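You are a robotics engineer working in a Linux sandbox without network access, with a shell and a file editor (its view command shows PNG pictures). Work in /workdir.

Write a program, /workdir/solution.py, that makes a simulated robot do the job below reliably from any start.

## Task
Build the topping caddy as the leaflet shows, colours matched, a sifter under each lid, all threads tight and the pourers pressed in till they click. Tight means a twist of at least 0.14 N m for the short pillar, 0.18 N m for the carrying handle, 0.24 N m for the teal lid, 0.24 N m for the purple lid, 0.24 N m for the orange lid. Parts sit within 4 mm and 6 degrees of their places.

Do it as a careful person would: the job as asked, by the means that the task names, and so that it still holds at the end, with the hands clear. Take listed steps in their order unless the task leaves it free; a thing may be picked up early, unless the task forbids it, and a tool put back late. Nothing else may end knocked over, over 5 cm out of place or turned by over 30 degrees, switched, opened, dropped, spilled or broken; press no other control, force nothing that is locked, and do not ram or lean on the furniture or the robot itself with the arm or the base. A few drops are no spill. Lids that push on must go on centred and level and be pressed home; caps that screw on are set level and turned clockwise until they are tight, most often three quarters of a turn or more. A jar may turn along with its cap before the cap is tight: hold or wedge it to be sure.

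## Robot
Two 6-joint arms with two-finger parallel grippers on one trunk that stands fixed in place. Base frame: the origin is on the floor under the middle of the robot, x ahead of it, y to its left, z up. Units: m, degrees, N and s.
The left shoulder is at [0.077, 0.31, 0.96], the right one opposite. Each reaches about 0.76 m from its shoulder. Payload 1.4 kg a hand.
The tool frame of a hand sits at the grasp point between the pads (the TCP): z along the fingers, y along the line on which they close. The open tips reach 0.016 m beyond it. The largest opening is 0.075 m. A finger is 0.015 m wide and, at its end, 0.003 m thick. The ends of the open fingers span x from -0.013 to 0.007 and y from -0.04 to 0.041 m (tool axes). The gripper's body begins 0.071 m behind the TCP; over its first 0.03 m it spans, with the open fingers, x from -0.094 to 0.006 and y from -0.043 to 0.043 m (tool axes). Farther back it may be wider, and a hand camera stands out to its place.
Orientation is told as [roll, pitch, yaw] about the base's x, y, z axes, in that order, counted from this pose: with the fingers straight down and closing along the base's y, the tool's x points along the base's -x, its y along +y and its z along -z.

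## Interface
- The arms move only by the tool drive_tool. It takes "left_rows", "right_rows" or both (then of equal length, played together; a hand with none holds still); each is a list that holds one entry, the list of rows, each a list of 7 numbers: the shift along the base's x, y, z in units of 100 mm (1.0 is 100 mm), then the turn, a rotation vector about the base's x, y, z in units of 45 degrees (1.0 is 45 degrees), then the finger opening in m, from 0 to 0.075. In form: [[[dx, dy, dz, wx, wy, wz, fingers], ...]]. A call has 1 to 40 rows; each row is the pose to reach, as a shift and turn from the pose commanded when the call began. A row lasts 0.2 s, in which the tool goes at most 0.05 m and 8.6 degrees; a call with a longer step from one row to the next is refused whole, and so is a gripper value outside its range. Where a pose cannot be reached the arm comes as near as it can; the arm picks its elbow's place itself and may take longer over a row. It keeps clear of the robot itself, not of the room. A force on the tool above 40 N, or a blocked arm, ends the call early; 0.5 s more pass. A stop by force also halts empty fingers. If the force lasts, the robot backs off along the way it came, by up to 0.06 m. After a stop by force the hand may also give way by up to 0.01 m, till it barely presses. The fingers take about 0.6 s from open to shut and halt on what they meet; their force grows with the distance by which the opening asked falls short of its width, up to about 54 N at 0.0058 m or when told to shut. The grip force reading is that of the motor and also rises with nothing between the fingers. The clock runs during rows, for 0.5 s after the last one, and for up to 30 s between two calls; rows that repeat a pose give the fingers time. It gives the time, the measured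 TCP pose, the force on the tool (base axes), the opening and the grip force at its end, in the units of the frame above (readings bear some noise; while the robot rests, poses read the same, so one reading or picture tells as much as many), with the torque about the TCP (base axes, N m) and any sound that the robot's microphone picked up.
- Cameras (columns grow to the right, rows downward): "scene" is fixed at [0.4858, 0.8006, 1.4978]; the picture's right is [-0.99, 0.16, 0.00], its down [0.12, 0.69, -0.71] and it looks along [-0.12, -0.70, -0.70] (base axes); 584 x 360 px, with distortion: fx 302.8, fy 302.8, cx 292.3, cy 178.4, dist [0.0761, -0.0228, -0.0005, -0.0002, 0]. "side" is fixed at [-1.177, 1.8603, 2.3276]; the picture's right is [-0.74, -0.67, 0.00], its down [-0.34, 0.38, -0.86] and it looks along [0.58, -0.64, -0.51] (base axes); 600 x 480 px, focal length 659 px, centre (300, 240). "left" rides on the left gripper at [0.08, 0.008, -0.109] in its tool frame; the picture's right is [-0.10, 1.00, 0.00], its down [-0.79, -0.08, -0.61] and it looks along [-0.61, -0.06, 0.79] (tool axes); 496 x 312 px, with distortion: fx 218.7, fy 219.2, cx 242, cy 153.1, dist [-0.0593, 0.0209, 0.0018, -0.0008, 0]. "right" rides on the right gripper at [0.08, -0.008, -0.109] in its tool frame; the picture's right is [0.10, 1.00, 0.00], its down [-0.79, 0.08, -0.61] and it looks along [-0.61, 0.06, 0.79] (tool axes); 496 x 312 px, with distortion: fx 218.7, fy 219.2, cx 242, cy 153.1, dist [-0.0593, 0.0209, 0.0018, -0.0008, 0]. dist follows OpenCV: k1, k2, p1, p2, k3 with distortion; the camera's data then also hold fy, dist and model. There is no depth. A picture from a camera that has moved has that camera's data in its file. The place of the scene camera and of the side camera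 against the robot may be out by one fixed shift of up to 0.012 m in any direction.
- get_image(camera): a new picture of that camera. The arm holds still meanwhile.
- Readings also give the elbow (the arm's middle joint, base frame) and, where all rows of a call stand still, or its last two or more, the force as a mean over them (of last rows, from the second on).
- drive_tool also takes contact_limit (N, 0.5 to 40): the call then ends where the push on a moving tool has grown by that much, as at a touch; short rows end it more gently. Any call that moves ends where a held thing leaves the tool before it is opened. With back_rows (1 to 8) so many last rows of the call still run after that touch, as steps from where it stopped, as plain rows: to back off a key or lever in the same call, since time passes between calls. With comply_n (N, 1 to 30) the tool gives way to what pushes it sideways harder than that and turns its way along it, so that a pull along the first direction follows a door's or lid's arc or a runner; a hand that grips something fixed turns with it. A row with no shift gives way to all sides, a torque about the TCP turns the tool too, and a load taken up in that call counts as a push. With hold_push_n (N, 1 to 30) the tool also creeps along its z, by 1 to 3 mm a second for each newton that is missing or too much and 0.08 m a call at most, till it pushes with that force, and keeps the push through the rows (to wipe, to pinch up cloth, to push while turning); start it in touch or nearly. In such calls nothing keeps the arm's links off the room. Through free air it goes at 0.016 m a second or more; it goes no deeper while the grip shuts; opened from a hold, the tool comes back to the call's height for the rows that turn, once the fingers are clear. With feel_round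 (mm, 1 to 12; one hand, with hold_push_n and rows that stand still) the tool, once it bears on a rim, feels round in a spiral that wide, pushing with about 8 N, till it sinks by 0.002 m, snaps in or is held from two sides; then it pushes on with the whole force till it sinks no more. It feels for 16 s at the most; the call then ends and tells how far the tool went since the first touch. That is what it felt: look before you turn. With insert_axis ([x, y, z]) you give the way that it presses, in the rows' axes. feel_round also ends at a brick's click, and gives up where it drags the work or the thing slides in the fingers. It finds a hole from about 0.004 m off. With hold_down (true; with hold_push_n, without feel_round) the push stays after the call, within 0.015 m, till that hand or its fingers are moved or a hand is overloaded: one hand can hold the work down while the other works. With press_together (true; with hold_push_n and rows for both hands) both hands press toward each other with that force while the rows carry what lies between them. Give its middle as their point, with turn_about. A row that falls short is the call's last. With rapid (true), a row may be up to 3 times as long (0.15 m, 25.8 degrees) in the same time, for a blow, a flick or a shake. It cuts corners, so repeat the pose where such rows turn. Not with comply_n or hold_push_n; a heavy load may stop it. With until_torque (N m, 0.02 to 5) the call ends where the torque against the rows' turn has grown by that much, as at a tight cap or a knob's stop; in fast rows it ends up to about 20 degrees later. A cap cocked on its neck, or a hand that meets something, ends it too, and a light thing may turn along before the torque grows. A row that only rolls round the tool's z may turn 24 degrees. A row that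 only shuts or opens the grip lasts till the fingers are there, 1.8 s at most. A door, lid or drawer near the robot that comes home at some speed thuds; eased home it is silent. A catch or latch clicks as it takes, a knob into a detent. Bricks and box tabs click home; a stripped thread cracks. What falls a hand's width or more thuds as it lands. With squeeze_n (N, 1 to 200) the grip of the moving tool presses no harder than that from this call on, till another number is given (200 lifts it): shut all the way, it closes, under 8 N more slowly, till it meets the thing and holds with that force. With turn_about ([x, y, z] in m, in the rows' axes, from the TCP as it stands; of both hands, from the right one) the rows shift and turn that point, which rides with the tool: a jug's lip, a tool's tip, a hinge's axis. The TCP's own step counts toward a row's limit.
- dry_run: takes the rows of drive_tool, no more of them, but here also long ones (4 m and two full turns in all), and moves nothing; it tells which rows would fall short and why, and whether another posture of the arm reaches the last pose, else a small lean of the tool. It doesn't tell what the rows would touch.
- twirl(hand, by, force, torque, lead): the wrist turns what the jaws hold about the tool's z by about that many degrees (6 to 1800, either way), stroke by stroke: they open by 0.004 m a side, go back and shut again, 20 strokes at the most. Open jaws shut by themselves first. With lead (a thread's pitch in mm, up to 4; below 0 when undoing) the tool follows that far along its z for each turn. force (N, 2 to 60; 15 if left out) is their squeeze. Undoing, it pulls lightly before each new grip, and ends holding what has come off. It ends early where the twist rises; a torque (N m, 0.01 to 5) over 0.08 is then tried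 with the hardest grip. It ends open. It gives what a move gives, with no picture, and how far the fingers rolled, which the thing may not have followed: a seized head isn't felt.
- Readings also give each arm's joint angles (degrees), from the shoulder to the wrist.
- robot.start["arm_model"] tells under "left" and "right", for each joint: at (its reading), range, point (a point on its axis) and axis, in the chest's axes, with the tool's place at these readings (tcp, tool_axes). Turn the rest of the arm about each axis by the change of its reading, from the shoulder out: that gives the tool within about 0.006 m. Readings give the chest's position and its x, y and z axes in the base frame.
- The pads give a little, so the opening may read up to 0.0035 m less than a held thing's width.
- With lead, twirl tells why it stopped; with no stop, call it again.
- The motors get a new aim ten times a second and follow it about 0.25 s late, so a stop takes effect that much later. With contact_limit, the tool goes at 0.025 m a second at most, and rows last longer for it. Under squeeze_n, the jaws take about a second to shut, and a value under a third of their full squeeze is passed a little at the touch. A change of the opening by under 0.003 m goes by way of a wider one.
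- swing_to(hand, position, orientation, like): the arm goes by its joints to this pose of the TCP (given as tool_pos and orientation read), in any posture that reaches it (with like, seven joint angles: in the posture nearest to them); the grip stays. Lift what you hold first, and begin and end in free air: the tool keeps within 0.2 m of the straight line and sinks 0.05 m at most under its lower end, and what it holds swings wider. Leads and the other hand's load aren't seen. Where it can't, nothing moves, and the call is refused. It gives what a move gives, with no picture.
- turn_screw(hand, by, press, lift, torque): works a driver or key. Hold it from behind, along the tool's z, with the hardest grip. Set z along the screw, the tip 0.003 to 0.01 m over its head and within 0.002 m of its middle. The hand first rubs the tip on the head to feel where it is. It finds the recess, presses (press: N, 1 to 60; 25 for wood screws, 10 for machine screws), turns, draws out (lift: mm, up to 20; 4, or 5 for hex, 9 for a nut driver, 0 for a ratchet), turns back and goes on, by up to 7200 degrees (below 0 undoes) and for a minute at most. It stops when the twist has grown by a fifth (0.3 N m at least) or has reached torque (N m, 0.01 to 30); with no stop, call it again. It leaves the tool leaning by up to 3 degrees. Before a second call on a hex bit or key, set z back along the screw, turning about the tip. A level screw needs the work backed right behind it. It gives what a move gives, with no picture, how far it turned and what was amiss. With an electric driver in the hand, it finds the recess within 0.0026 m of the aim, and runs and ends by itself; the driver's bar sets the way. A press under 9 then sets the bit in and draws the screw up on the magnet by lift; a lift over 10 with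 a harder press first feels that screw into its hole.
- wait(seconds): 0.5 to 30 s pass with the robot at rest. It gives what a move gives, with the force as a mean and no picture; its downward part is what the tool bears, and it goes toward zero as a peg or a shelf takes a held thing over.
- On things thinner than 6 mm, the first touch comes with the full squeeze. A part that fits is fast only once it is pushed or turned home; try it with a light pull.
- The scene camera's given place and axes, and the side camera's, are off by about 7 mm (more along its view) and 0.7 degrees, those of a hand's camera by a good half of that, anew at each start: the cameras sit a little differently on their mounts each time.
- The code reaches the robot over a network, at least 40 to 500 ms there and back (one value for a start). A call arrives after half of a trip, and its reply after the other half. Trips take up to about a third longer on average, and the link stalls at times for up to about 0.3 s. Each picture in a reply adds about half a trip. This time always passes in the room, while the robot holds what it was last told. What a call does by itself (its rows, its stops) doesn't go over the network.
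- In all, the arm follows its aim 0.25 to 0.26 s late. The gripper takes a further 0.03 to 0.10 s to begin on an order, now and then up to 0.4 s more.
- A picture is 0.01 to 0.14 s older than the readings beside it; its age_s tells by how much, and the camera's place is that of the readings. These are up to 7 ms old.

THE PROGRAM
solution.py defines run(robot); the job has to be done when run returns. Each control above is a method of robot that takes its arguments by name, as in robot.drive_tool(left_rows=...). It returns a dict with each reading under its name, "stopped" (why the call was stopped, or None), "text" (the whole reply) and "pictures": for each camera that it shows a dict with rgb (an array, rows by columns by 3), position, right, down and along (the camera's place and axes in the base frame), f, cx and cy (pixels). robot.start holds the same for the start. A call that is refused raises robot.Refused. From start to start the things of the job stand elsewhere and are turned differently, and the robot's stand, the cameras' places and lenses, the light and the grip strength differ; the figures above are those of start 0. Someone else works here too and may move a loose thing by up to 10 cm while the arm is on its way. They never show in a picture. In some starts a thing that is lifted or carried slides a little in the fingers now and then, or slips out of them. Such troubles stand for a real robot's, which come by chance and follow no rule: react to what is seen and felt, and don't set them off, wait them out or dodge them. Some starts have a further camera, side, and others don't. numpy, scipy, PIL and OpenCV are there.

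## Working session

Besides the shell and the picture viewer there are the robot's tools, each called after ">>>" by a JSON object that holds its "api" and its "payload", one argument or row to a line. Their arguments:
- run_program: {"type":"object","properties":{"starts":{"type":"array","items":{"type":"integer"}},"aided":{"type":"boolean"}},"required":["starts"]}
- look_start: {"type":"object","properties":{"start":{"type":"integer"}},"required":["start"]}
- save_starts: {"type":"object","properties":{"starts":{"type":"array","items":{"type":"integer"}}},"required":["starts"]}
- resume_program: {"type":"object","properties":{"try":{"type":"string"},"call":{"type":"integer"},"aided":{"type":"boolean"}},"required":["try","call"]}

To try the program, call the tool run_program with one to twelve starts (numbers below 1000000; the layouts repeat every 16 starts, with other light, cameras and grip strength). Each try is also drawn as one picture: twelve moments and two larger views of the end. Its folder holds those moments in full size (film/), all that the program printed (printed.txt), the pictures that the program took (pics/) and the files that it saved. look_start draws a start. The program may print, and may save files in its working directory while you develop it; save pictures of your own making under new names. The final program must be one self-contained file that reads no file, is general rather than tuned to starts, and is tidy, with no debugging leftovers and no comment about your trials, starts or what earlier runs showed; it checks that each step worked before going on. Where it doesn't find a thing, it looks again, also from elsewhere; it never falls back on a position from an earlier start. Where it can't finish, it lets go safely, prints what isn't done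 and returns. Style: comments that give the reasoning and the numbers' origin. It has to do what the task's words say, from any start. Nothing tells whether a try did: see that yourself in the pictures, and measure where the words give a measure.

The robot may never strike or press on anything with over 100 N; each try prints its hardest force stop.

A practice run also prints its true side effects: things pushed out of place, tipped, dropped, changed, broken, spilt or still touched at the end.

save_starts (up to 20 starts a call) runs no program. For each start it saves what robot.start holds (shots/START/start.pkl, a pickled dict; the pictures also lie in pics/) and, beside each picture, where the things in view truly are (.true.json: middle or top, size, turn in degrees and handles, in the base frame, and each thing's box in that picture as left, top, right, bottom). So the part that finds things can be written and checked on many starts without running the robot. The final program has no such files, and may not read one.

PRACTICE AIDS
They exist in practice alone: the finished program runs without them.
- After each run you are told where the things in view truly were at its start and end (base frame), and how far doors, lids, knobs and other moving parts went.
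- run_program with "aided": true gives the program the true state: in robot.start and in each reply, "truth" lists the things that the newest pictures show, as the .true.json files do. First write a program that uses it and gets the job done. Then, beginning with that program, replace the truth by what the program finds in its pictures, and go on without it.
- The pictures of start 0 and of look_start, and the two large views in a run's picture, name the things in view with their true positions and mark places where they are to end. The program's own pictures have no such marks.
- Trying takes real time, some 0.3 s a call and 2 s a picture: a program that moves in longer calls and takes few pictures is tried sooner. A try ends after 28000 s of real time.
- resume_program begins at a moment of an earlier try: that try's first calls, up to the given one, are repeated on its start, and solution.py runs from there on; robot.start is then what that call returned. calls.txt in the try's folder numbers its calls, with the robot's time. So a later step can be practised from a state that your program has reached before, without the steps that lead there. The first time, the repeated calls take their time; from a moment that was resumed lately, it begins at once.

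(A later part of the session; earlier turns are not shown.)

```bash
cd /workdir/src; cat h_skills.py
```

```text
# -------------------------------------------------------------------- skills

# A part is pinched `height` above its foot, with the point of the pads that lies `depth` beyond the TCP.
Grip = namedtuple('Grip', 'height depth width')
GRIPS = {kind: [Grip(*np.array(g) * MM) for g in grips] for kind, grips in {
    'base': [(43.3, 7, 24.5)], 'pillar': [(19, 7, 24.5)], 'plate': [(17, 8, 30)], 'handle': [(117, 2, 31.4)],
    'cruet': [(82, 0, 46), (127, 6, 23.2)], 'pourer': [(24, 8, 25.2)], 'shaker': [(68, 0, 46)],
    'sifter': [(17.5, 9, 42)], 'lid': [(14, 6, 51.6)], 'closed shaker': [(94, 6, 51.6)]}.items()}
WEIGHTS = {'base': 5, 'pillar': 0.3, 'plate': 1.5, 'handle': 0.4, 'cruet': 1, 'pourer': 0.1, 'shaker': 0.7, 'sifter': 0.1, 'lid': 0.1,
           'closed shaker': 0.9}
LEANS, TURNS = np.arange(0, 86, 7.5) * DEG, np.arange(-120, 121, 7.5) * DEG
STANDOFF = 45 * MM      # from here the hand's camera sees a part just beyond the fingertips
LIFT, HOVER = 30 * MM, 15 * MM      # a part is raised by this much, and brought this high over its entry
# A thread's drag grows over its last 30 degrees, to about 0.12 N m over the asked twist; then comes a hard stop.
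SPARE_TWIST = 0.1       # over the asked twist: the reading holds 0.04 N m of friction and 0.03 of noise
STOP_TWIST = 0.23       # and this much over it is only read at the stop
LONGEST_THREAD = 2600 * DEG     # 4 mm at a pitch of 1 mm, a turn to find its start, and half as much again
TOUCH = 1.5             # N: enough to keep a part down on its seat, too little to shift the base
PLAY = 14 * MM          # the fingers open this much wider than a part
# Where on the bench the cameras look for parts.
STATIONS = {'left': [(0.50, 0.06), (0.39, 0.20), (0.39, 0.32), (0.40, 0.45), (0.58, 0.38)],
            'right': [(0.50, 0.06), (0.39, -0.10), (0.38, -0.22), (0.39, -0.33), (0.55, -0.26), (0.67, -0.12), (0.67, -0.28)]}
SIGHTS = np.array([(0, 58), (30, 48), (-30, 62), (50, 40), (-50, 40)]) * DEG     # heading and elevation, round by round

Hold = namedtuple('Hold', 'arm grip lean heading')


def hold_pose(hold, foot, turn=0.0):
    """The tool pose in which a hand holds an upright part whose foot is at that point."""
    T = hand_pose(foot + Z * hold.grip.height, hold.heading + turn, hold.lean)
    return shifted(T, -hold.grip.depth * T[:3, 2])


def backed_off(T, way=STANDOFF):
    """T drawn back halfway between straight up and along the fingers."""
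    return shifted(T, way * unit(Z - T[:3, 2]))


def opening(grip):
    return min(grip.width + PLAY, OPEN)


def strokes(comfort):
    """For each of TURNS, how far the hand can go on clockwise from there."""
    runs = np.zeros(len(TURNS))
    for i in range(1, len(TURNS)):
        runs[i] = (runs[i - 1] + TURNS[i] - TURNS[i - 1]) * (min(comfort[i - 1], comfort[i]) > 0.3)
    return runs


class Seat(namedtuple('Seat', 'parent at rest entry play torque')):
    """Where a part's foot belongs on its parent. It comes to lie `rest` above that before it is screwed
    or pressed home; `entry` above it, the two are just clear of each other. It goes in from `play` to the side."""

    def world(self, above=0.0):
        return (self.parent.world() if self.parent else pose()) @ pose(self.at + Z * above)

    def offset(self, part):
        """The part's foot in the seat's frame."""
        return apply(inverse(self.world()), part.world()[:3, 3])


class Worker(Mover):
    """Picks parts up and brings them to their seats."""

    def glance(self, arm, point, *wishes, **more):
        """Looks at a point, if the camera can get there."""
        with suppress(NoWay):
            return self.look_at(arm, point, *wishes, **more)
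        return {}

    def nearer_arm(self, point):
        return self.left if point[1] > 0.03 else self.right

    def survey(self):
        """Looks over the bench until each part has been seen from two places. A part that got lost
        is looked for first where it was."""
        for turn, elevation in SIGHTS:
            for arm in self.arms:
                lost = [p.world()[:2, 3] for p in self.missing() if p.sightings and self.nearer_arm(p.middle()) is arm]
                for x, y in lost:
                    if self.missing():
                        self.glance(arm, (x, y, TABLE + 0.03), 0.33, turn, elevation)
                self.confirm(arm, turn)
            for arm in self.arms:
                for x, y in STATIONS[arm.side]:
                    if self.missing():
                        self.glance(arm, (x, y, TABLE + 0.03), 0.28, turn, elevation)
                self.confirm(arm, turn)
            if all(p.known and p.sightings > 1 for p in self.parts):
                return
        raise Trouble('not found: ' + ', '.join(p.name for p in self.parts if not p.known or p.sightings < 2))

    def confirm(self, arm, turn):
        """Takes a closer look at the parts on this arm's side that have been seen only once."""
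        for part in self.parts:
            if part.known and part.sightings < 2 and self.nearer_arm(part.middle()) is arm:
                if not self.glance(arm, part.middle(), 0.2 + part.shape.size / 2, turn + 15 * DEG, ignore=[part]).get(part):
                    part.known = False
        self.park(arm)

    def comfort(self, arm, paths, width, ignore, support):
        """For paths (n, steps, 4, 4): 1 where all along there is room to spare, down to 0 where there is none."""
        q = arm.solve(paths)
        score = np.minimum(arm.room(q).min(1) / (10 * DEG), 1)
        for step in range(paths.shape[1]):
            ok = score > 0
            if ok.any():
                score[ok] = np.minimum(score[ok], self.clearance(arm, q[ok, step], width, ignore, support) / (12 * MM))
        return score

    def holds_at(self, arm, grip, part, foot, rise, support):
        """The comfort of each hold (lean, turn) on a part at `foot` that is to rise or sink by `rise`."""
        T = [hold_pose(Hold(arm, grip, lean, arm.bearing(foot) + turn), foot) for lean in LEANS for turn in TURNS]
        paths = np.array([[S, shifted(S, Z * rise), backed_off(S, STANDOFF / 2), backed_off(S)] for S in T])
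        score = self.comfort(arm, paths, opening(grip), self.family(part) + [self.other(arm)], support).reshape(len(LEANS), -1)
        return score - (score > 0) * 0.03 * (TURNS / (60 * DEG)) ** 2

    def rise(self, part):
        """How far a part has to be lifted to be free."""
        return max(LIFT, part.seat.entry + HOVER - part.seat.offset(part)[2]) if part.parent else LIFT

    def merit(self, hold, part, comfort):
        """The hand's own camera judges a fit best at a middling lean. What has failed before counts less."""
        failures = sum(h.arm is hold.arm and abs(h.lean - hold.lean) < 10 * DEG for h in part.tried)
        return comfort * (1 - 0.2 * ((hold.lean - 33 * DEG) / (40 * DEG)) ** 2) * 0.6 ** failures

    def plan(self, part, seat):
        """The best holds, for taking a part and for setting it on its seat, and their score. Both have the same lean."""
        best, foot, goal = (0, None, None), part.world()[:3, 3], seat.world()[:3, 3]
        for arm, grip in product(self.arms, GRIPS[part.shape.kind]):
            take = self.holds_at(arm, grip, part, foot, self.rise(part), part.parent or self.rack)
            if part is self.pillar:
                take[:, np.abs(wrap(arm.bearing(foot) + TURNS - yaw_of(part.world()), PILLAR.symmetry)) > 8 * DEG] = 0
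            if take.max() <= 0:
                continue
            give = self.holds_at(arm, grip, part, goal, seat.entry + HOVER, seat.parent)
            for i, lean in enumerate(LEANS):
                pairs, runs = np.minimum(take[i][:, None], give[i]), strokes(give[i])
                turn = arm.bearing(goal) + TURNS - (arm.bearing(foot) + TURNS)[:, None]
                if part is self.plate:      # it has to arrive with its holes over the pockets
                    pairs[np.abs(wrap(turn + yaw_of(part.world()) - yaw_of(seat.world()), np.pi)) > 4 * DEG] = 0
                if seat.torque:             # the thread should catch in the first stroke
                    pairs = pairs * np.minimum(runs / (90 * DEG), 1) ** 0.5
                a, b = np.unravel_index(pairs.argmax(), pairs.shape)
                hold = Hold(arm, grip, lean, arm.bearing(foot) + TURNS[a])
                score = self.merit(hold, part, pairs[a, b])
                if score > best[0]:
                    best = score, hold, hold._replace(heading=arm.bearing(goal) + TURNS[b])
        self.note('plan', part, *best)  # DEV
        return best

    def fingers(self, arm, width, **options):
        """Opens or shuts the fingers without moving the arm."""
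        return self.send(arm, [arm.command], width, **options)

    def grasp(self, hold, part):
        """Shuts the hand on a part, which the pads centre and square up between them."""
        arm, grip = hold.arm, hold.grip
        self.fingers(arm, 0.0)
        if not -5 * MM < arm.width - grip.width < 2 * MM:
            raise Trouble(f'the fingers closed to {arm.width / MM:.0f} mm on the {part.name}')

    def take_over(self, hold, part):
        """From now on the part rides with the hand, its axis midway between the pads."""
        arm, grip = hold.arm, hold.grip
        part.hand_over(arm, np.r_[0.4 * MM, 3 * MM, 0.4 * MM, 2 * DEG, 0.5 * DEG, 2 * DEG])
        axis = part.local[:3, 2]
        J = np.zeros((2, len(self.belief.cov)))
        J[:, part.slot] = lever(axis * grip.height)[1], lever(axis)[1] - np.eye(6)[1]
        self.belief.observe(J, -np.array([apply(part.local, Z * grip.height)[1], axis[1]]), [0.25 * MM, 0.3 * DEG])
        arm.held, arm.in_hand, arm.pinch, arm.load = part, part.local, arm.width, WEIGHTS[part.shape.kind]

    def allow_slip(self, arm, scale):
        """A held part may slide along the pads, mostly downward, and swing between them."""
        swing = lever(arm.held.local[:3, 3] - Z * 6 * MM) @ np.r_[0, 0, 0, Y]
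        modes = np.array([np.r_[arm.world()[2, :3], 0, 0, 0] * MM, swing * 0.8 * DEG, np.eye(6)[0] * 0.2 * MM, np.eye(6)[2] * 0.2 * MM])
        self.belief.cov[arm.held.slot, arm.held.slot] += scale ** 2 * modes.T @ modes

    def check_held(self, arm, eye=None):
        """Looks at the held part, and again with more doubt if it is not as it was. Gives what was seen."""
        for scale in (1, 6):
            self.allow_slip(arm, scale)
            seen = self.look(eye or arm, [arm.held])
            if seen[arm.held] is not False:
                break
        return seen

    def approach(self, hold, part):
        """Brings the open hand to a part, makes sure by sight that it is still there, and shuts the fingers on it."""
        arm = hold.arm
        part.tried.append(hold)
        self.park(self.other(arm))
        self.travel(arm, backed_off(hold_pose(hold, part.world()[:3, 3])), opening(hold.grip))
        for doubt in (0, 6):
            self.belief.loosen(part.bottom().slot, spread(doubt, 0, 0, doubt))
            seen = self.look(arm, self.family(part))
            if any(seen.get(p) for p in self.family(part.bottom())):
                break
        else:
            part.known = part.parent is not None
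            raise Trouble(f'the {part.name} is not where it was')
        T = hold_pose(hold, part.world()[:3, 3])
        self.glide(arm, backed_off(T, 25 * MM))
        self.glide(arm, T, 0.04)
        self.settle(arm, T, 1.6 * MM)
        self.grasp(hold, part)

    def pick(self, hold, part):
        arm, rise = hold.arm, self.rise(part)
        self.approach(hold, part)
        arm.origin = hold, part.world()
        self.take_over(hold, part)
        self.glide(arm, shifted(arm.world(), Z * rise), 0.04)

    def tool_for(self, part, seat, heading):
        """The tool pose that puts the held part at `seat`, turned about its axis to suit the hand's heading."""
        T = seat @ inverse(part.local)
        turn = wrap(heading - heading_of(T))
        if part in (self.base, self.plate):     # these have to face the way that is asked
            turn -= wrap(turn, part.shape.symmetry)
        return turned(T, seat[:3, 3], seat[:3, 2] * turn)

    def doubt(self, part, seat):
        """How unsure it is where the part's foot is over its seat: the largest spread, and its heading."""
        spreads, ways = np.linalg.eigh(self.covariance(part, seat.parent)[:2, :2])
        return np.sqrt(spreads[1]), np.arctan2(ways[1, 1], ways[0, 1])

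    def line_up(self, hold, part, seat, least_views):
        """Lines the held part up over its seat. A camera tells little along its line of sight, so if need be
        the other hand's camera goes to look across the way that is least sure."""
        arm, watcher = hold.arm, self.other(hold.arm)
        caddy, point = self.family(self.base), seat.world(seat.entry + 5 * MM)[:3, 3]
        seen = self.check_held(arm)
        there = any(seen.get(p) for p in caddy)
        for views in range(3):
            doubt, way = self.doubt(part, seat)
            self.note('doubt', doubt, way)  # DEV
            if there and views >= least_views and doubt < seat.play * 0.6:
                break
            seen = self.glance(watcher, point, 0.18, way + np.pi / 2 - watcher.bearing(point), 30 * DEG,
                               ignore=[part, seat.parent], radius=min(part.shape.radius, 25 * MM))
            there = there or any(seen.get(p) for p in caddy)
            if self.doubt(part, seat)[0] > 0.9 * doubt:     # another look from there would not help
                break
        self.park(watcher)      # the robot would not let the holding wrist sink close by it
        if not there:
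            raise Trouble('the caddy is not where it was')
        T = self.tool_for(part, seat.world(seat.entry + 4 * MM), hold.heading)
        self.glide(arm, T, 0.03)
        self.settle(arm, T, min(seat.play * 0.7, 1.2 * MM))

    def stir(self, arm, T, radius):
        """Presses lightly while the hand spirals out from T and back, so that a part on a rim finds its hole."""
        t = np.linspace(0, 1, 38)[1:, None]
        spiral = radius * np.minimum(t / 0.8, (1 - t) / 0.2) * (X * np.cos(8 * np.pi * t) + Y * np.sin(8 * np.pi * t))
        self.drive(arm, arm.solve([shifted(T, v) for v in spiral]), wrench=np.r_[-Z * TOUCH, 0, 0, 0])

    def lower(self, hold, part, seat):
        """Lets the part down in short steps, so that it never bears hard on a rim. True if it got all the way."""
        arm, top = hold.arm, seat.entry + 4 * MM
        for height in np.linspace(top, seat.rest, int((top - seat.rest) / (13 * MM)) + 2)[1:]:
            self.glide(arm, self.tool_for(part, seat.world(height - 3 * MM), hold.heading), 0.025, wrench=np.zeros(6))
            for radius in (3 * MM, 5.5 * MM, None):
                self.note('lowered', arm, part, seat, height)  # DEV
                above = seat.offset(part)[2]
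                if above < height + 2.2 * MM:
                    break
                if not radius:
                    return False
                self.stir(arm, self.tool_for(part, seat.world(above - 1.5 * MM), hold.heading), radius)
        return True

    def insert(self, hold, part, seat):
        """Carries the held part to its seat and lets it down there. If it stays on a rim, it is lifted and aimed anew."""
        arm = hold.arm
        self.travel(arm, self.tool_for(part, seat.world(seat.entry + HOVER), hold.heading))
        for attempt in range(4):
            self.line_up(hold, part, seat, attempt > 0)
            if self.lower(hold, part, seat):
                return self.set_in(arm, seat)
            self.glide(arm, self.tool_for(part, seat.world(seat.entry + 8 * MM), hold.heading), 0.03)
            self.belief.loosen(part.slot, spread(1, 1, 0.5, 0.5))
            self.belief.loosen(seat.parent.slot, spread(1, 0.1, 0.1, 0.3))
        raise Trouble(f'the {part.name} does not go in')

    def set_in(self, arm, seat):
        """The held part has got down to its seat, which from here on tells where it is."""
        part, across = arm.held, seat.play / MM / 3
        self.belief.observe(part.relative_jacobian(seat.parent)[:3], seat.world(seat.rest)[:3, 3] - part.world()[:3, 3],
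                            spread(2 * across, 2, 0, 0)[:3])
        self.take_as_seated(part, seat, across)
        arm.held = None

    def take_as_seated(self, part, seat, across):
        """Puts a part on its seat in the belief. It sinks by `rest` as it is fastened, and turns if it has a thread."""
        yaw = yaw_of(inverse(seat.world()) @ part.world())
        part.put(seat.parent, upright(seat.at + Z * seat.rest / 2, yaw), spread(across, 0.3 + seat.rest / MM / 4, 0.4, 15 if seat.torque else 2))
        part.seat = seat

    def relax(self, arm):
        """Stops pushing and bearing, so that the arm will not spring off when the fingers open."""
        arm.load = 0.0
        self.glide(arm, arm.world(), wrench=np.zeros(6))

    def open_hand(self, hold):
        self.relax(hold.arm)
        self.fingers(hold.arm, opening(hold.grip))

    def wind(self, arm, axis, angle, speed, wrench, lead_in=0, **options):
        """Turns the hand about the upright through the point `axis`, at `speed` (rad/s), after `lead_in` rows at rest."""
        n = int(abs(angle) / (speed * ROW)) + 1
        poses = [turned(arm.world(), axis, Z * angle * t) for t in np.r_[[0] * lead_in, np.arange(1, n + 1) / n, 1, 1]]
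        return self.drive(arm, arm.solve(poses), wrench=wrench, **options)

    def stroke(self, hold, part):
        """The hold from which the hand can turn the seated part farthest, and the heading at which it ends."""
        arm, foot = hold.arm, part.world()[:3, 3]
        comfort = self.holds_at(arm, hold.grip, part, foot, 0, part.parent)
        runs = np.minimum([strokes(row) for row in comfort], 135 * DEG)
        i, k = np.unravel_index(np.argmax(runs - 0.5 * np.abs(LEANS - hold.lean)[:, None] - 0.05 * np.abs(TURNS - runs / 2)), runs.shape)
        if not runs[i, k]:
            raise Trouble(f'there is no room to turn the {part.name}')
        start = arm.bearing(foot) + TURNS[k]
        return hold._replace(lean=LEANS[i], heading=start), start - runs[i, k]

    def feel(self, hold, part):
        """The soft arm gives way to a seated part until the pads are centred on it, which tells where its axis is."""
        arm, up = hold.arm, part.world()[:3, 2] * hold.grip.height
        across, way = arm.world()[:3, 1], part.world()[:3, 3] + up - arm.world()[:3, 3]
        self.belief.loosen((part.parent if part.shape.kind == 'lid' else self.base).slot, spread(0.5, 0, 0, 0.2))
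        J = across @ (lever(up) @ part.relative_jacobian(arm))[:3]
        self.belief.observe(J[None], np.array([-way @ across]), [0.5 * MM])
        self.note('feel', way @ across)  # DEV

    def regrip(self, hold, part):
        arm = hold.arm
        self.open_hand(hold)
        self.glide(arm, hold_pose(hold, part.world()[:3, 3]), 0.09)
        self.grasp(hold, part)
        self.feel(hold, part)

    def tighten(self, arm, part, end):
        """Turns on in short steps till the thread is at its stop. False if it still runs or the stroke ends."""
        twist, firm, begun = 0.0, 0, heading_of(arm.world())
        while wrap(heading_of(arm.world()) - end) > 0 and wrap(begun - heading_of(arm.world())) < 60 * DEG:
            step = (6 if twist < part.seat.torque + SPARE_TWIST else 4) * DEG
            reply = self.wind(arm, part.world()[:3, 3], -step, 20 * DEG, np.r_[0, 0, 0, 0, 0, -max(twist, 0)])
            twist = reply[arm.side + '_ft_torque'][2]
            self.note('twist', arm, part, twist)  # DEV
            firm += twist > part.seat.torque + SPARE_TWIST
            if twist > part.seat.torque + STOP_TWIST or firm > 4:
                return True
        return False

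    def first_stroke(self, hold, part):
        """The heading up to which the hand can turn a seated part as it holds it now."""
        arm, foot = hold.arm, part.world()[:3, 3]
        comfort = self.holds_at(arm, hold.grip, part, foot, 0, part.parent)[np.argmin(np.abs(LEANS - hold.lean))]
        return hold.heading - strokes(comfort)[np.argmin(np.abs(TURNS + arm.bearing(foot) - hold.heading))]

    def screw(self, hold, part, end, next_stroke, push=TOUCH):
        """Turns a part clockwise, stroke by stroke, until it is tight. The first stroke ends at the heading `end`."""
        arm, run = hold.arm, 0.0
        while run < LONGEST_THREAD:
            run += max(wrap(heading_of(arm.world()) - end), 45 * DEG)
            while wrap(heading_of(arm.world()) - end) > 8 * DEG:
                reply = self.wind(arm, part.world()[:3, 3], wrap(end - heading_of(arm.world())), 35 * DEG,
                                  np.r_[0, 0, -push, 0, 0, 0], until_torque=0.2)
                self.note('stroke', arm, part)  # DEV
                self.feel(hold, part)
                if not reply['stopped']:
                    break
                if self.tighten(arm, part, end):
                    self.fasten(arm, part)
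                    return hold
            hold, end = next_stroke
            self.regrip(hold, part)
        raise Trouble(f'the {part.name} does not get tight')

    def fasten(self, arm, part):
        """The part is home now, and the pillar has turned to where the pads hold it best."""
        part.put(part.parent, upright(part.seat.at, heading_of(arm.world()) - yaw_of(part.parent.world())), spread(0.3, 0.3, 0.3, 4))
        part.fast = True

    def leave(self, hold, part):
        """Lets go of a part, draws back and looks at it."""
        self.open_hand(hold)
        self.belief.loosen(part.bottom().slot, spread(1, 0, 0, 0.5))
        self.glide(hold.arm, backed_off(hold.arm.world()))
        return self.look(hold.arm, self.family(part))

    def set_down(self, hold, part, T):
        """Stands the held part on the bench or in the rack, at the pose T, and keeps hold of it."""
        arm = hold.arm
        self.travel(arm, self.tool_for(part, shifted(T, Z * LIFT), hold.heading))
        self.check_held(arm)
        self.settle(arm, self.tool_for(part, shifted(T, Z * 20 * MM), hold.heading))
        self.glide(arm, self.tool_for(part, shifted(T, -Z * 3 * MM), hold.heading), 0.025, wrench=np.zeros(6))
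        self.belief.observe(part.jacobian()[2:3], T[2:3, 3] - part.world()[2, 3], [2 * MM])
        part.hand_over(None, spread(1, 0, 0, 1))
        self.belief.replace(part.slot, np.eye(len(self.belief.cov))[part.slot] * np.c_[[1, 1, 0, 0, 0, 1]], spread(0, 0.3, 0.2, 0))
        part.local, arm.held = upright(np.r_[part.world()[:2, 3], T[2, 3]], yaw_of(part.world())), None

    def free_spots(self, part):
        """Places on the bench with room round them, the best first."""
        spots = np.array([(x, y, TABLE) for x in np.arange(0.35, 0.6, 0.04) for y in np.arange(-0.36, 0.4, 0.04)])
        gaps = np.min([p.shape.footprint(apply(inverse(p.world()), spots)) for p in self.things() if p.bottom() is not part], 0)
        order = np.argsort(np.abs(spots[:, 1]) / 4 - np.minimum(gaps, 0.08))
        return spots[order[gaps[order] > part.shape.radius + 10 * MM]]

    def stage(self, part, seat):
        """Moves a part to a free spot from which it can be taken to its seat."""
        here = part.local
        for spot in self.free_spots(part)[:12]:
            part.local = pose(spot)
            onward = self.plan(part, seat)[0]
            part.local = here
            score, take, give = self.plan(part, Seat(None, spot, 0, LIFT - HOVER, 0, 0)) if onward else (0, None, None)
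            if score:
                self.pick(take, part)
                self.set_down(give, part, pose(spot))
                return self.leave(give, part)
        raise Trouble(f'neither arm can take the {part.name} to its place')

    def put_back(self, arm):
        """Returns the held part to where it came from or, failing that, to any free spot."""
        part, (hold, T) = arm.held, arm.origin
        if arm.room(arm.solve(self.tool_for(part, T, hold.heading))) < 0:       # then the picture of it has misled
            part.put(arm, arm.in_hand, spread(2, 2, 3, 3))
        if part.seat:
            return self.insert(hold, part, part.seat)
        for place in [T] + [upright(spot) for spot in self.free_spots(part)]:
            with suppress(NoWay):
                return self.set_down(hold if place is T else hold._replace(heading=arm.bearing(place[:3, 3])), part, place)
        raise Trouble(f'there is nowhere to put the {part.name} down')

    def let_go(self, arm):
        """Frees a hand, whatever it was doing."""
        if arm.held:
            self.put_back(arm)
        if self.clearance(arm, arm.posture()[None])[0] < MARGIN:
            self.relax(arm)
            if arm.aim < arm.width - MM:
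                self.fingers(arm, min(arm.width + PLAY, OPEN))
            with suppress(NoWay):
                self.glide(arm, backed_off(arm.world()), 0.04)
```

```bash
cd /workdir/src; cat i_job.py; cd ../dev; cat dv.py mk.py x3.py
```

```text
# ----------------------------------------------------------------------- job

# Where the base is moved to (x, y, turn). There both arms reach every pocket, with room to turn the lids.
WORK_PLACE = np.array([0.43, -0.03, -103 * DEG])
LID_PUSH = np.array([4.0, 9.0])     # N along the fingers and down: then a shaker stays put while its thread runs
LID_RUN = 680 * DEG     # how far a lid turns before it is snug
FOOT_GRIP = Grip(16 * MM, 6 * MM, 45.4 * MM)    # so low on a shaker, one hand leaves the other room at the lid
# The hand at the lid turns through this much. Its heading stays 120 to 240 degrees from that of the hand
# at the foot, which keeps the two 12 mm apart.
LAST_STROKE = 50 * DEG
FACINGS = np.array([170, 190, 205, 220, 240]) * DEG
TRIES = 6               # at each step
Meeting = namedtuple('Meeting', 'foot heading facing')
# `seat` gives the part's seat when the time has come; `on_the_way` is done while it is in the air, `finish` once it lies there.
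Step = namedtuple('Step', 'part seat finish on_the_way', defaults=(None, None))


class Undone(Trouble):
    """The step before this one has to be done again."""


def seat_mm(parent, at, rest, entry, play, torque=0.0):
    return Seat(parent, np.array(at) * MM, rest * MM, entry * MM, play * MM, torque)


class Job(Worker):
    """The leaflet's steps, in its order."""

    done = 0        # how many of them

    def pocket(self, colour):
        """A jar is aimed midway between its pocket and the plate's hole over it."""
        pocket = np.r_[POCKETS[colour], POCKET_FLOOR] * MM
        holes = apply(self.plate.local, np.c_[HOLES, np.zeros(len(HOLES))])[:, :2]
        hole = holes[np.linalg.norm(holes - pocket[:2], axis=1).argmin()]
        return seat_mm(self.base, np.r_[(pocket[:2] + hole) / 2, pocket[2]] / MM, 0, 43, 3)

    def steps(self):
        """Heights are in mm, from the parts' models; the twists are those that the task asks for."""
        def on(*seat):
            return lambda: seat_mm(*seat)

        def pocket(colour):
            return lambda: self.pocket(colour)

        # The middle jar of a row goes in first, while there is room on both sides of it.
        oils, spices = ('red', 'green', 'yellow'), ('purple', 'orange', 'teal')
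        yield Step(self.pillar, on(self.base, (0, 0, 24.3), 4, 10, 1.2, 0.14), self.screw_in)
        yield Step(self.base, None, self.move_base)
        yield Step(self.plate, on(self.base, (0, 0, 50.3), 0, 31, 1.6))
        yield Step(self.handle, on(self.plate, (0, 0, 22), 4, 9, 1.2, 0.18), self.screw_in)
        for c in oils:
            yield Step(self.cruets[c], pocket(c))
        for c in oils:
            yield Step(self.pourers[c], on(self.cruets[c], (0, 0, 120.6), 9, 14, 2), self.press)
        for c in spices:
            yield Step(self.shakers[c], pocket(c))
        for c, sifter in zip(spices, self.sifters):
            yield Step(sifter, on(self.shakers[c], (0, 0, 79.4), 0, 8, 1.6))
        # A shaker spins in its pocket long before its lid is tight, and there is no room there for a second hand.
        # So the lid is run down in place, and the shaker is lifted out for the last twist and put back.
        for c in spices:
            yield Step(self.lids[c], on(self.shakers[c], (0, 0, 80), 3.5, 18, 1.6, 0.24), self.run_down)
            yield Step(self.shakers[c], pocket(c), on_the_way=self.tighten_aloft)

    def work_place(self):
        """The pose for the base that is nearest to WORK_PLACE and clear of all else, or its present one if that will do."""
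        others = np.vstack([apply(p.world(), p.shape.skin) for p in self.things() if p.bottom() is not self.base])
        others = np.unique(np.round(others[:, :2] / (4 * MM)), axis=0) * 4 * MM @ [1, 1j]
        now = np.r_[self.base.world()[:2, 3], WORK_PLACE[2] + wrap(yaw_of(self.base.world()) - WORK_PLACE[2])]
        places = np.array([now, *(WORK_PLACE + np.array(list(product(range(-3, 9), range(-4, 11), range(-5, 10)))) * [10 * MM, 10 * MM, 4 * DEG])])
        gaps = []
        for x, y, turn in places:
            local = (others - complex(x, y)) * np.exp(-1j * turn)
            gaps.append(np.hypot(*np.maximum(np.abs([local.real, local.imag]) - BOARD[0, :, None] * MM, 0)).min())
        cost = (((places - WORK_PLACE) / [25 * MM, 35 * MM, 12 * DEG]) ** 2).sum(1) + (np.maximum(22 * MM - np.array(gaps), 0) / (9 * MM)) ** 2
        cost[1:] += np.where(np.array(gaps[1:]) > 8 * MM, 0.7, np.inf)
        x, y, turn = places[np.argmin(cost)]
        return upright((x, y, TABLE), turn)

    def move_base(self):
        """The tight pillar serves as a knob by which to carry the base to the work place. Dragged, the base would unscrew."""
        base, pillar, goal = self.base, self.pillar, self.work_place()
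        turn = wrap(yaw_of(goal) - yaw_of(base.world()))
        if length(goal[:2, 3] - base.world()[:2, 3]) < MM and abs(turn) < DEG:
            return
        best = 0, None
        for arm in self.arms:
            holds = [Hold(arm, GRIPS['base'][0], lean, yaw_of(pillar.world()) + k * PILLAR.symmetry) for lean in LEANS[2:7] for k in range(6)]
            ends = [[hold_pose(h, base.world()[:3, 3]), hold_pose(h, goal[:3, 3], turn)] for h in holds]
            paths = np.array([[S for T in poses for S in (T, backed_off(T))] for poses in ends])
            for hold, score in zip(holds, self.comfort(arm, paths, opening(holds[0].grip), [base, pillar, self.other(arm)], None)):
                best = max(best, (self.merit(hold, base, score - 0.05 * abs(wrap(hold.heading - arm.bearing(goal[:3, 3])))), hold), key=lambda b: b[0])
        self.note('plan', base, best[0], best[1], best[1] and best[1]._replace(heading=best[1].heading + turn))  # DEV
        hold = best[1]
        if not hold:
            raise Trouble('neither arm can move the base')
        self.pick(hold, base)
        self.set_down(hold._replace(heading=hold.heading + turn), base, goal)
        self.belief.loosen(base.slot, spread(1, 0, 0, 2))
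        if not self.leave(hold, base)[base]:
            raise Trouble('the base is not where it was put')

    def screw_in(self, hold, part):
        self.feel(hold, part)
        hold = self.screw(hold, part, self.first_stroke(hold, part), self.stroke(hold, part))
        # At the stop the base may turn along, and the plate may be dragged round a little.
        self.belief.loosen(self.base.slot, spread(1, 0, 0, 6 if part is self.pillar else 2))
        self.belief.loosen(self.plate.slot, spread(0.3, 0, 0, 2))
        return hold

    def press(self, hold, pourer):
        """Presses a pourer in, harder and harder (N) till it has snapped, and once more."""
        arm = hold.arm
        for push in (3, 6, 9, 12):
            snapped = self.snaps
            self.drive(arm, arm.solve([arm.world()] * 3), wrench=np.r_[0, 0, -push, 0, 0, 0])
            self.note('press', arm, pourer, pourer.seat, push)  # DEV
            if snapped and push > 3:
                self.fasten(arm, pourer)
                return hold
        raise Trouble(f'the {pourer.name} does not snap in')

    def run_down(self, hold, lid):
        """Runs a lid down its thread while the shaker stands in its pocket."""
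        shaker = lid.parent
        self.parts = [p for p in self.parts if p is lid or p.parent is not shaker]      # the sifter is out of sight now
        self.feel(hold, lid)
        arm, end, next_stroke, run = hold.arm, self.first_stroke(hold, lid), self.stroke(hold, lid), 0.0
        for _ in range(30):
            begun = heading_of(arm.world())
            if wrap(begun - end) > 8 * DEG:
                ahead = rot(Z * (begun + wrap(end - begun) / 2)) @ X
                self.wind(arm, lid.world()[:3, 3], wrap(end - begun), 35 * DEG, np.r_[LID_PUSH @ [ahead, -Z], 0, 0, 0], 2)
                self.note('stroke', arm, lid)  # DEV
                run += wrap(begun - heading_of(arm.world()))
            if run > LID_RUN:
                break
            hold, end = next_stroke
            self.regrip(hold, lid)
        lid.put(shaker, pose(lid.seat.at), spread(0.3, 0.5, 0.3, 15))
        self.parts.remove(lid)      # from now on the two are seen, and taken, as one
        shaker.shape = closed_shaker_shape(lid.shape.material)
        return hold

    def meeting(self, hold, shaker):
        """Where the shaker can hang by its lid, as low as may be, for the other hand to take it by the foot."""
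        arm, helper = hold.arm, self.other(hold.arm)
        options = [Meeting(np.array([x, y, TABLE + z]), -helper.sign * heading * DEG, facing) for z, heading, x, y, facing in product(
            (0.13, 0.16, 0.19, 0.22, 0.25), (105, 90, 75, 60), (0.33, 0.36, 0.39), (-0.08, -0.04, 0, 0.04, 0.08), FACINGS)]
        ignore = self.family(shaker) + self.arms
        low = [hold_pose(Hold(helper, FOOT_GRIP, np.pi / 2, m.heading), m.foot) for m in options]
        score = self.comfort(helper, np.array([[T, shifted(T, -STANDOFF * T[:3, 2])] for T in low]), opening(FOOT_GRIP), ignore, None)
        high = [[hold_pose(hold._replace(heading=m.heading + m.facing - a), m.foot) for a in (0, LAST_STROKE)] for m in options]
        score = np.minimum(score, self.comfort(arm, np.array(high), opening(hold.grip), ignore, None))
        for p in self.things():
            if p not in ignore:
                gaps = p.shape.distance(apply(inverse(p.world()), np.array([m.foot for m in options]))) - shaker.shape.radius
                score = np.minimum(score, gaps / MARGIN)
        best = np.argmax(score - (score > 0) * [m.foot[2] - TABLE + 0.2 * abs(m.facing - np.pi - LAST_STROKE / 2) for m in options]
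                         + (score > 0))
        self.note('meeting', score[best], options[best])  # DEV
        if score[best] <= 0:
            raise Trouble(f'there is no room for both hands on the {shaker.name}')
        return options[best]

    def tighten_aloft(self, whole, shaker):
        """One hand has lifted the shaker by its lid; the other holds its foot against the last twist."""
        arm, helper, lid = whole.arm, self.other(whole.arm), self.lids[shaker.shape.material]
        if lid.fast:
            return
        meeting = self.meeting(whole, shaker)
        top = whole._replace(grip=GRIPS['lid'][0], heading=meeting.heading + meeting.facing)
        low, end = Hold(helper, FOOT_GRIP, np.pi / 2, meeting.heading), top.heading - LAST_STROKE
        self.travel(arm, self.tool_for(shaker, pose(meeting.foot), top.heading))
        T = hold_pose(low, shaker.world()[:3, 3])
        self.travel(helper, shifted(T, -STANDOFF * T[:3, 2]), opening(FOOT_GRIP))
        self.check_held(arm, helper)
        try:
            T = hold_pose(low, shaker.world()[:3, 3])
            self.glide(helper, T, 0.04)
            self.settle(helper, T)
            self.fingers(helper, 0.0)
            if helper.width < FOOT_GRIP.width / 2:
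                self.lid_came_off(arm, lid)
            self.take_over(low, shaker)
            arm.held, arm.load = None, 0.0
            self.checkpoint('both', (top, end, whole, low))  # DEV
            self.screw(top, lid, end, (top, end), 0.0)
        finally:
            if helper.held:
                self.glide(arm, arm.world(), wrench=np.zeros(6))
                self.grasp(top, lid)
                self.take_over(whole, shaker)
                helper.held = None
            self.open_hand(low)
            self.glide(helper, shifted(helper.world(), -STANDOFF * helper.world()[:3, 2]))
        self.check_held(arm, helper)
        self.park(helper)

    def lid_came_off(self, arm, lid):
        """The hand has only the lid, and the shaker still stands in its pocket."""
        shaker = lid.parent
        lid.hand_over(arm, spread(0.3, 0.3, 0.3, 0))
        self.parts.append(lid)
        shaker.shape = shaker_shape(lid.shape.material)
        shaker.put(self.base, pose(shaker.seat.at), spread(1, 0.3, 0.4, 15))
        arm.held, arm.origin = lid, (arm.origin[0]._replace(grip=GRIPS['lid'][0]), lid.seat.world())
        raise Undone(f'the {shaker.name} does not hang from its lid')

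    def check_seated(self, part, seen):
        """A part that is not fastened has to be seen on its seat."""
        for turn in (0, 40 * DEG):
            if not any(seen.get(p) for p in self.family(part)):
                self.belief.loosen(part.slot, spread(2, 3, 2, 5))
                seen = self.glance(self.nearer_arm(part.middle()), part.middle(), 0.2 + part.shape.size / 2, turn, ignore=self.family(part))
        if not any(seen.get(p) for p in self.family(part)):
            raise Trouble(f'the {part.name} is not on its seat')
        # The task allows 4 mm and 6 degrees. The jars only pass the plate if it is turned by under 2 degrees.
        askew = part is self.plate and abs(wrap(yaw_of(part.local), np.pi)) > 1.5 * DEG
        if askew or length(part.seat.offset(part)) > 4 * MM or tilt_of(part.local) > 5 * DEG:
            raise Trouble(f'the {part.name} does not sit right')

    def fit(self, step):
        """Does a step, or what is left of it."""
        if not step.seat:
            return step.finish()
        part, seat = step.part, step.seat()
        score, take, hold = self.plan(part, seat)
        if not score and not part.seat:
            self.stage(part, seat)
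            score, take, hold = self.plan(part, seat)
        if not score:
            raise Trouble(f'neither arm can get at the {part.name}')
        if part.seat and step.finish:
            self.approach(hold, part)
        else:
            self.pick(take, part)
            if step.on_the_way:
                step.on_the_way(hold, part)
            self.insert(hold, part, seat)
        self.checkpoint('in', hold)  # DEV
        if step.finish:
            hold = step.finish(hold, part)
        seen = self.leave(hold, part)
        if not step.finish:
            self.check_seated(part, seen)

    def free_hands(self):
        for arm in sorted(self.arms, key=lambda a: a.held is not None):
            self.let_go(arm)
            with suppress(NoWay):
                self.park(arm)

    def seek_on_seat(self, part, seat):
        """A part that slipped may have fallen onto its seat."""
        below = part.local
        self.take_as_seated(part, seat, 1.5)
        part.known, part.sightings = True, 1
        for turn in (0, 40 * DEG):
            seen = self.glance(self.nearer_arm(part.middle()), part.middle(), 0.2 + part.shape.size / 2, turn, ignore=self.family(part))
            if any(seen.get(p) for p in self.family(part)):
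                part.sightings = 2
                return
        part.put(None, below, LOOSE)
        part.known, part.seat = False, None

    def recover(self, step):
        """Frees the hands, makes sure of the caddy and of the part at hand, and finds whatever is lost."""
        self.free_hands()
        base, part = self.base, step.part
        for doubt, turn in ((3, 0), (8, 30 * DEG), (20, -30 * DEG)):
            self.belief.loosen(base.slot, spread(doubt, 0, 0, 2 + doubt / 3))
            seen = self.glance(self.nearer_arm(base.middle()), base.middle(), 0.33, turn, ignore=self.family(base))
            if seen.get(base) or seen.get(self.plate) and self.plate.seat:
                break
        else:
            base.known = False
        if step.seat and base.known and not part.known:
            self.seek_on_seat(part, step.seat())
        elif part.known and part.bottom() is not base:
            self.belief.loosen(part.slot, spread(4, 0, 0, 4))
            part.sightings = 1
        self.survey()

    def build(self):
        """Works through the steps. Where one goes wrong, the scene is looked over and the step is taken up again."""
        steps, troubles, shaken = list(self.steps()), Counter(), False
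        self.survey()
        self.checkpoint('survey')  # DEV
        while self.done < len(steps):
            step = steps[self.done]
            try:
                if shaken:
                    self.recover(step)
                self.fit(step)
            except Trouble as trouble:
                troubles[step] += 1
                if troubles[step] == TRIES:
                    raise
                print(f'{trouble}; trying again')
                self.note('trouble', trouble)  # DEV
                self.done, shaken = self.done - isinstance(trouble, Undone), True
            else:
                self.done, shaken, self.snaps, step.part.tried = self.done + 1, False, 0, []
                self.note('done', step.part)  # DEV

    def checkpoint(self, *what):  # DEV
        pass  # DEV


def run(robot):
    job = Job(robot)
    try:
        job.build()
        print('the caddy is built')
    except Trouble as trouble:
        print(f'giving up: {trouble}')
        print('not done:', ', '.join(dict.fromkeys(step.part.name for step in list(job.steps())[job.done:])))
    for _ in range(3):
        try:
            return job.free_hands()
        except Trouble as trouble:
            print(f'could not get the hands clear: {trouble}')
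# helpers for experiments
import os,glob
U=np.repeat([MM,DEG],3)
def ckpt(b,name):
    r=b.robot; n=b.__dict__.pop('note',None); b.robot=None
    t=[x[2]['time_s'] for x in r.log if 'time_s' in x[2]]
    pickle.dump(b,open(f'ck_{name}.pkl','wb')); b.robot=r
    if n: b.note=n
    print(f'## checkpoint {name} call {len(r.log)} t={t[-1] if t else 0}')
def restore(r,run,name,cls):
    b=pickle.load(open(glob.glob(f'/workdir/runs/{run}*/ck_{name}.pkl')[0],'rb')); b.robot=r; b.__class__=cls
    for a in b.arms: a.read(r.start)
    b.base.shape,b.plate.shape,b.pillar.shape,b.handle.shape,b.rack.shape=BASE,PLATE,PILLAR,HANDLE,RACK
    for s in b.sifters: s.shape=SIFTER
    for d,f in ((b.cruets,cruet_shape),(b.pourers,pourer_shape),(b.shakers,shaker_shape),(b.lids,lid_shape)):
        for c in d: d[c].shape=(closed_shaker_shape if d[c].shape.kind=='closed shaker' else f)(c)
    return b
def tru(b,p,label=''):
    c=compare(p,getattr(b.robot,'latest',[]))
    print(' ',label,p.name,*(('belief-truth',c[0].round(1),'truth',c[1]['centre'],c[1]['yaw'],c[1]['tilt'],'belief yaw %.0f tilt %.1f'%(yaw_of(p.world())/DEG,tilt_of(p.world())/DEG)) if c else ['no truth']))
def last(b): return [x[2] for x in b.robot.log if 'time_s' in x[2]][-1]
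def show(*Ss):
    for i,l in enumerate(LEANS): print('%3.0f'%(l/DEG),*[''.join('.' if v<=0 else str(min(9,int(v*10))) for v in S[i]) for S in Ss])
def tr(b,p):
    if isinstance(p,str): t=[t for t in b.robot.latest if t['name']==p]; t=t[0] if t else None
    else: c=compare(p,getattr(b.robot,'latest',[])); t=c and c[1]
    return '%s %s %s'%((np.array(t['centre'])*1e3).round().astype(int),t['yaw'],t['tilt']) if t else '?'
def st(b,arm,label='',*names):
    r=last(b)
    extra=[l[:110] for l in r['text'].split('\n') if l.split(':')[0].split('_')[0] not in('left','right','time','chest position','chest axes') and 'joints allow' not in l]
    print(' ',label,'z %.1f h %.1f'%((arm.world()[2,3]-TABLE)/MM,heading_of(arm.world())/DEG),'F',r[arm.side+'_wrist_force'],r[arm.side+'_ft_torque'],'w',r[arm.side+'_grip_width'],r[arm.side+'_gripper_force'],*[tr(b,n) for n in names],extra or '')
def verbose(b,parts,more=()):
    def note(what,*a):
        if what=='measure' and a[1] in parts and a[2].shown: f=a[2]; print('    see',a[0].camera.parent.side[0],a[1].name,'%d/%d'%(f.matched,f.shown),'s %.1f'%f.surprise(),(f.nudge/U).round(1))
        if what=='plan': print('plan',a[0].name,'%.2f'%a[1],a[2].arm.side,'h %.0f lean %.0f head %.0f -> %.0f'%(a[2].grip.height/MM,a[2].lean/DEG,a[2].heading/DEG,a[3].heading/DEG))
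        if what=='twist': print('    twist',a[2],'%.1f'%(heading_of(a[0].world())/DEG),tr(b,a[1]),*[tr(b,m) for m in more])
        if what=='stroke': print('    stroke %.0f'%(heading_of(a[0].world())/DEG),last(b)[a[0].side+'_ft_torque'][2],'STOP' if last(b)['stopped'] else '',tr(b,a[1]),*[tr(b,m) for m in more])
        if what=='doubt': print('    doubt %.2f at %.0f'%(a[0]/MM,a[1]/DEG))
        if what=='lowered': print('    lowered',(a[2].offset(a[1])/MM).round(1),tr(b,a[1]),tr(b,a[2].parent))
    b.note=note
def weigh(b,arm):
    f=np.mean([b.call('wait',seconds=.5)[arm.side+'_wrist_force'] for _ in range(1)],0); print('  force',f,'sag',(arm.sag/DEG).round(2))
def job(b,part,seat,more=()):
    verbose(b,[part],more); take,give=b.plan(part,seat); b.pick(take,part); weigh(b,take.arm); b.insert(give,part,seat); return give
def done(b,hold,part,seat):
    print('left',b.leave(hold,part,seat),(seat.offset(part)/MM).round(1),tr(b,part),tr(b,seat.parent),tr(b,b.base)); b.park(hold.arm)
def watch(b):
    """saves an overlay for each look"""
    os.makedirs('ov',exist_ok=True); old=b.note
    def note(what,*a):
        old(what,*a)
        if what=='look':
            pic=b.robot.log[-1][2]['pictures'][a[0].camera.parent.side]
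            cv2.imwrite('ov/%03d.jpg'%len(b.robot.log),drawall(b,a[0],pic))
    b.note=note
def job(b,part,seat,more=()):
    verbose(b,[part],more); watch(b); take,give=b.plan(part,seat); b.pick(take,part); weigh(b,take.arm); b.insert(give,part,seat); return give
def nm(p): return p.name.replace(' ','_')
def err(b,p,ref=None):
    """belief minus truth of p relative to ref, mm"""
    L=getattr(b.robot,'latest',[]); c=compare(p,L); d=ref and compare(ref,L)
    if not c: return '?'
    return str((c[0]-(d[0] if d else 0)).round().astype(int)).replace('  ',' ')+'t%s'%c[1]['tilt']
def logged(b):
    cur={}
    def P(*a): print('[%d]'%len(b.robot.log),*a)
    def note(what,*a):
        if what=='plan':
            cur['p']=a[0]; P('plan',a[0].name,'%.2f'%a[1],*([a[2].arm.side,'h %.0f lean %.0f head %.0f -> %.0f'%(a[2].grip.height/MM,a[2].lean/DEG,a[2].heading/DEG,a[3].heading/DEG)] if a[1] else []))
        if what=='measure' and a[2].shown and (a[1] is cur.get('p') or a[1].carrier() or a[1] is cur.get('s')):
            f=a[2]; P('   see',a[0].camera.parent.side[0],a[1].name,'%d/%d'%(f.matched,f.shown),'s %.1f'%f.surprise(),(f.nudge/U).round(1))
        if what=='twist': print('     twist',a[2],'%.1f'%(heading_of(a[0].world())/DEG),tr(b,a[1]),tr(b,a[1].parent))
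        if what=='stroke': P('   stroke %.0f'%(heading_of(a[0].world())/DEG),last(b)[a[0].side+'_ft_torque'][2],last(b)[a[0].side+'_wrist_force'],'STOP' if last(b)['stopped'] else '',tr(b,a[1]),tr(b,a[1].parent))
        if what=='doubt': print('    doubt %.2f at %.0f'%(a[0]/MM,a[1]/DEG))
        if what=='lowered': P('   lowered to %.1f'%(a[3]/MM),(a[2].offset(a[1])/MM).round(1),'err',err(b,a[1],a[2].parent),'F',last(b)[a[0].side+'_wrist_force'])
        if what=='drag': P('   drag',(a[0]/U).round(1),tr(b,b.base),tr(b,b.pillar))
        if what=='press': P('   press',a[3],b.snaps,(a[2].offset(a[1])/MM).round(1))
        if what=='meeting': P('   meeting',a[0],a[1])
        if what=='drive' and a[1]['stopped'] and 'torque' not in a[1]['stopped']: P('   STOPPED',a[1]['stopped'])
        if what=='drive':
            h=[l for l in a[1]['text'].split('\n') if l.startswith('heard')]
            if h: P('   ',h)
    b.note=note; watch(b)
    def checkpoint(name,*extra):
        b.extra=extra; del b.checkpoint; ckpt(b,'%s_%s'%(nm(cur['p']) if 'p' in cur else '',name)); b.checkpoint=checkpoint
    b.checkpoint=checkpoint; b.cur=cur
def restore(r,run,name,cls=None):
    b=pickle.load(open(glob.glob(f'/workdir/runs/{run}*/ck_{name}.pkl')[0],'rb')); b.robot=r; b.__class__=Job
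    for a in b.arms: a.read(r.start)
    b.base.shape,b.plate.shape,b.pillar.shape,b.handle.shape,b.rack.shape=BASE,PLATE,PILLAR,HANDLE,RACK
    for s in b.sifters: s.shape=SIFTER
    for d,f in ((b.cruets,cruet_shape),(b.pourers,pourer_shape),(b.shakers,shaker_shape),(b.lids,lid_shape)):
        for c in d: d[c].shape=(closed_shaker_shape if d[c].shape.kind=='closed shaker' else f)(c)
    old=b.__dict__.get('cur',{}); logged(b); b.cur.update(old); return b
def rest(b,until=None):
    for part,seat,finish in b.steps():
        if part.seat: continue
        s=seat(); b.cur['s']=s.parent; b.fit(part,s,finish)
        print('  DONE',part.name,(s.offset(part)/MM).round(1),tr(b,part),tr(b,s.parent),tr(b,b.base)); b.checkpoint('done')
        if part.name==until: break
def handgap(TR,wR,TL,wL):
    A=[(s,TR@T) for s,T in hand_solids('right',wR)]; B=[(s,TL@T) for s,T in hand_solids('left',wL)]
    best=(9,)
    for i,(a,Ta) in enumerate(A):
        for j,(s,T) in enumerate(B):
            best=min(best,(s.distance(apply(inverse(T)@Ta,a.skin)).min(),i,j))
    return '%.0f(%d,%d)'%(best[0]/MM,*best[1:])
import time
def logged(b):
    cur=b.__dict__.get('cur',{}); t0=time.time()
    def P(*a): print('[%d]'%len(b.robot.log),*a)
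    def note(what,*a):
        if what=='plan':
            cur['p']=a[0]; P('plan',a[0].name,'%.2f'%a[1],*([a[2].arm.side,'h %.0f lean %.0f head %.0f -> %.0f'%(a[2].grip.height/MM,a[2].lean/DEG,a[2].heading/DEG,a[3].heading/DEG)] if a[1] else []))
        if what=='measure' and a[2].shown and (a[1] is cur.get('p') or a[1].carrier() or a[1] is b.base or a[2].shown>14 and a[2].surprise()>=5):
            f=a[2]; P('   see',a[0].camera.parent.side[0],a[1].name,'%d/%d'%(f.matched,f.shown),'s %.1f'%f.surprise(),(f.nudge/U).round(1))
        if what=='twist': print('     twist',a[2],'%.1f'%(heading_of(a[0].world())/DEG),tr(b,a[1]),tr(b,a[1].parent))
        if what=='stroke': P('   stroke %.0f'%(heading_of(a[0].world())/DEG),last(b)[a[0].side+'_ft_torque'][2],last(b)[a[0].side+'_wrist_force'],'STOP' if last(b)['stopped'] else '',tr(b,a[1]),tr(b,a[1].parent))
        if what=='doubt': print('    doubt %.2f at %.0f'%(a[0]/MM,a[1]/DEG))
        if what=='lowered': P('   lowered to %.1f'%(a[3]/MM),(a[2].offset(a[1])/MM).round(1),'err',err(b,a[1],a[2].parent),'F',last(b)[a[0].side+'_wrist_force'])
        if what=='drag': P('   drag',(a[0]/U).round(1),tr(b,b.base),tr(b,b.pillar))
        if what=='press': P('   press',a[3],b.snaps,(a[2].offset(a[1])/MM).round(1))
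        if what=='meeting': P('   meeting %.2f'%a[0],a[1].foot,'%.0f %.0f'%(a[1].heading/DEG,a[1].facing/DEG))
        if what=='drive' and a[1]['stopped'] and 'torque' not in a[1]['stopped']: P('   STOPPED',a[1]['stopped'])
        if what=='drive':
            h=[l for l in a[1]['text'].split('\n') if l.startswith('heard')]
            if h: P('   ',h)
        if what=='trouble': P('TROUBLE',a[0]); b.checkpoint('trouble%d'%len(b.robot.log))
        if what=='done':
            p=a[0]; P('DONE',p.name,p.seat and (p.seat.offset(p)/MM).round(1),tr(b,p),p.parent and tr(b,p.parent),tr(b,b.base),'wall %.0f cpu %.0f'%(time.time()-t0,time.process_time())); b.checkpoint('done%d'%b.done)
    b.note=note; watch(b)
    def checkpoint(name,*extra):
        b.extra=extra; del b.checkpoint; ckpt(b,name if name[:4] in('done','trou','surv') else '%s_%s'%(nm(cur['p']),name)); b.checkpoint=checkpoint
    b.checkpoint=checkpoint; b.cur=cur
def whole(r,b=None):
    if b is None: b=Job(r); logged(b)
    g=dict(globals()); g['Job']=lambda r:b
    type(run)(run.__code__,g)(r)
    if b.done<22: raise RuntimeError('stopped at step %d'%b.done)
# usage: mk.py experiment.py   -> solution.py runs dev/<experiment> on top of src
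import sys
open('/workdir/solution.py','w').write(f'''import sys; sys.path.insert(0,'/workdir/dev')
import lib, rec, traceback
exec(compile(open('/workdir/dev/{sys.argv[1]}').read(),'{sys.argv[1]}','exec'),lib.__dict__)
def run(robot):
    r=rec.Recorder(robot)
    out=sys.stdout; sys.stdout=open('log.txt','w',buffering=1); end='ok'
    try: lib.experiment(r)
    except Exception as x: traceback.print_exc(file=sys.stdout); end=repr(x)[:150]
    finally: r.save(); sys.stdout.close(); sys.stdout=out; print(end)
''')
def experiment(r):
    whole(r)
```

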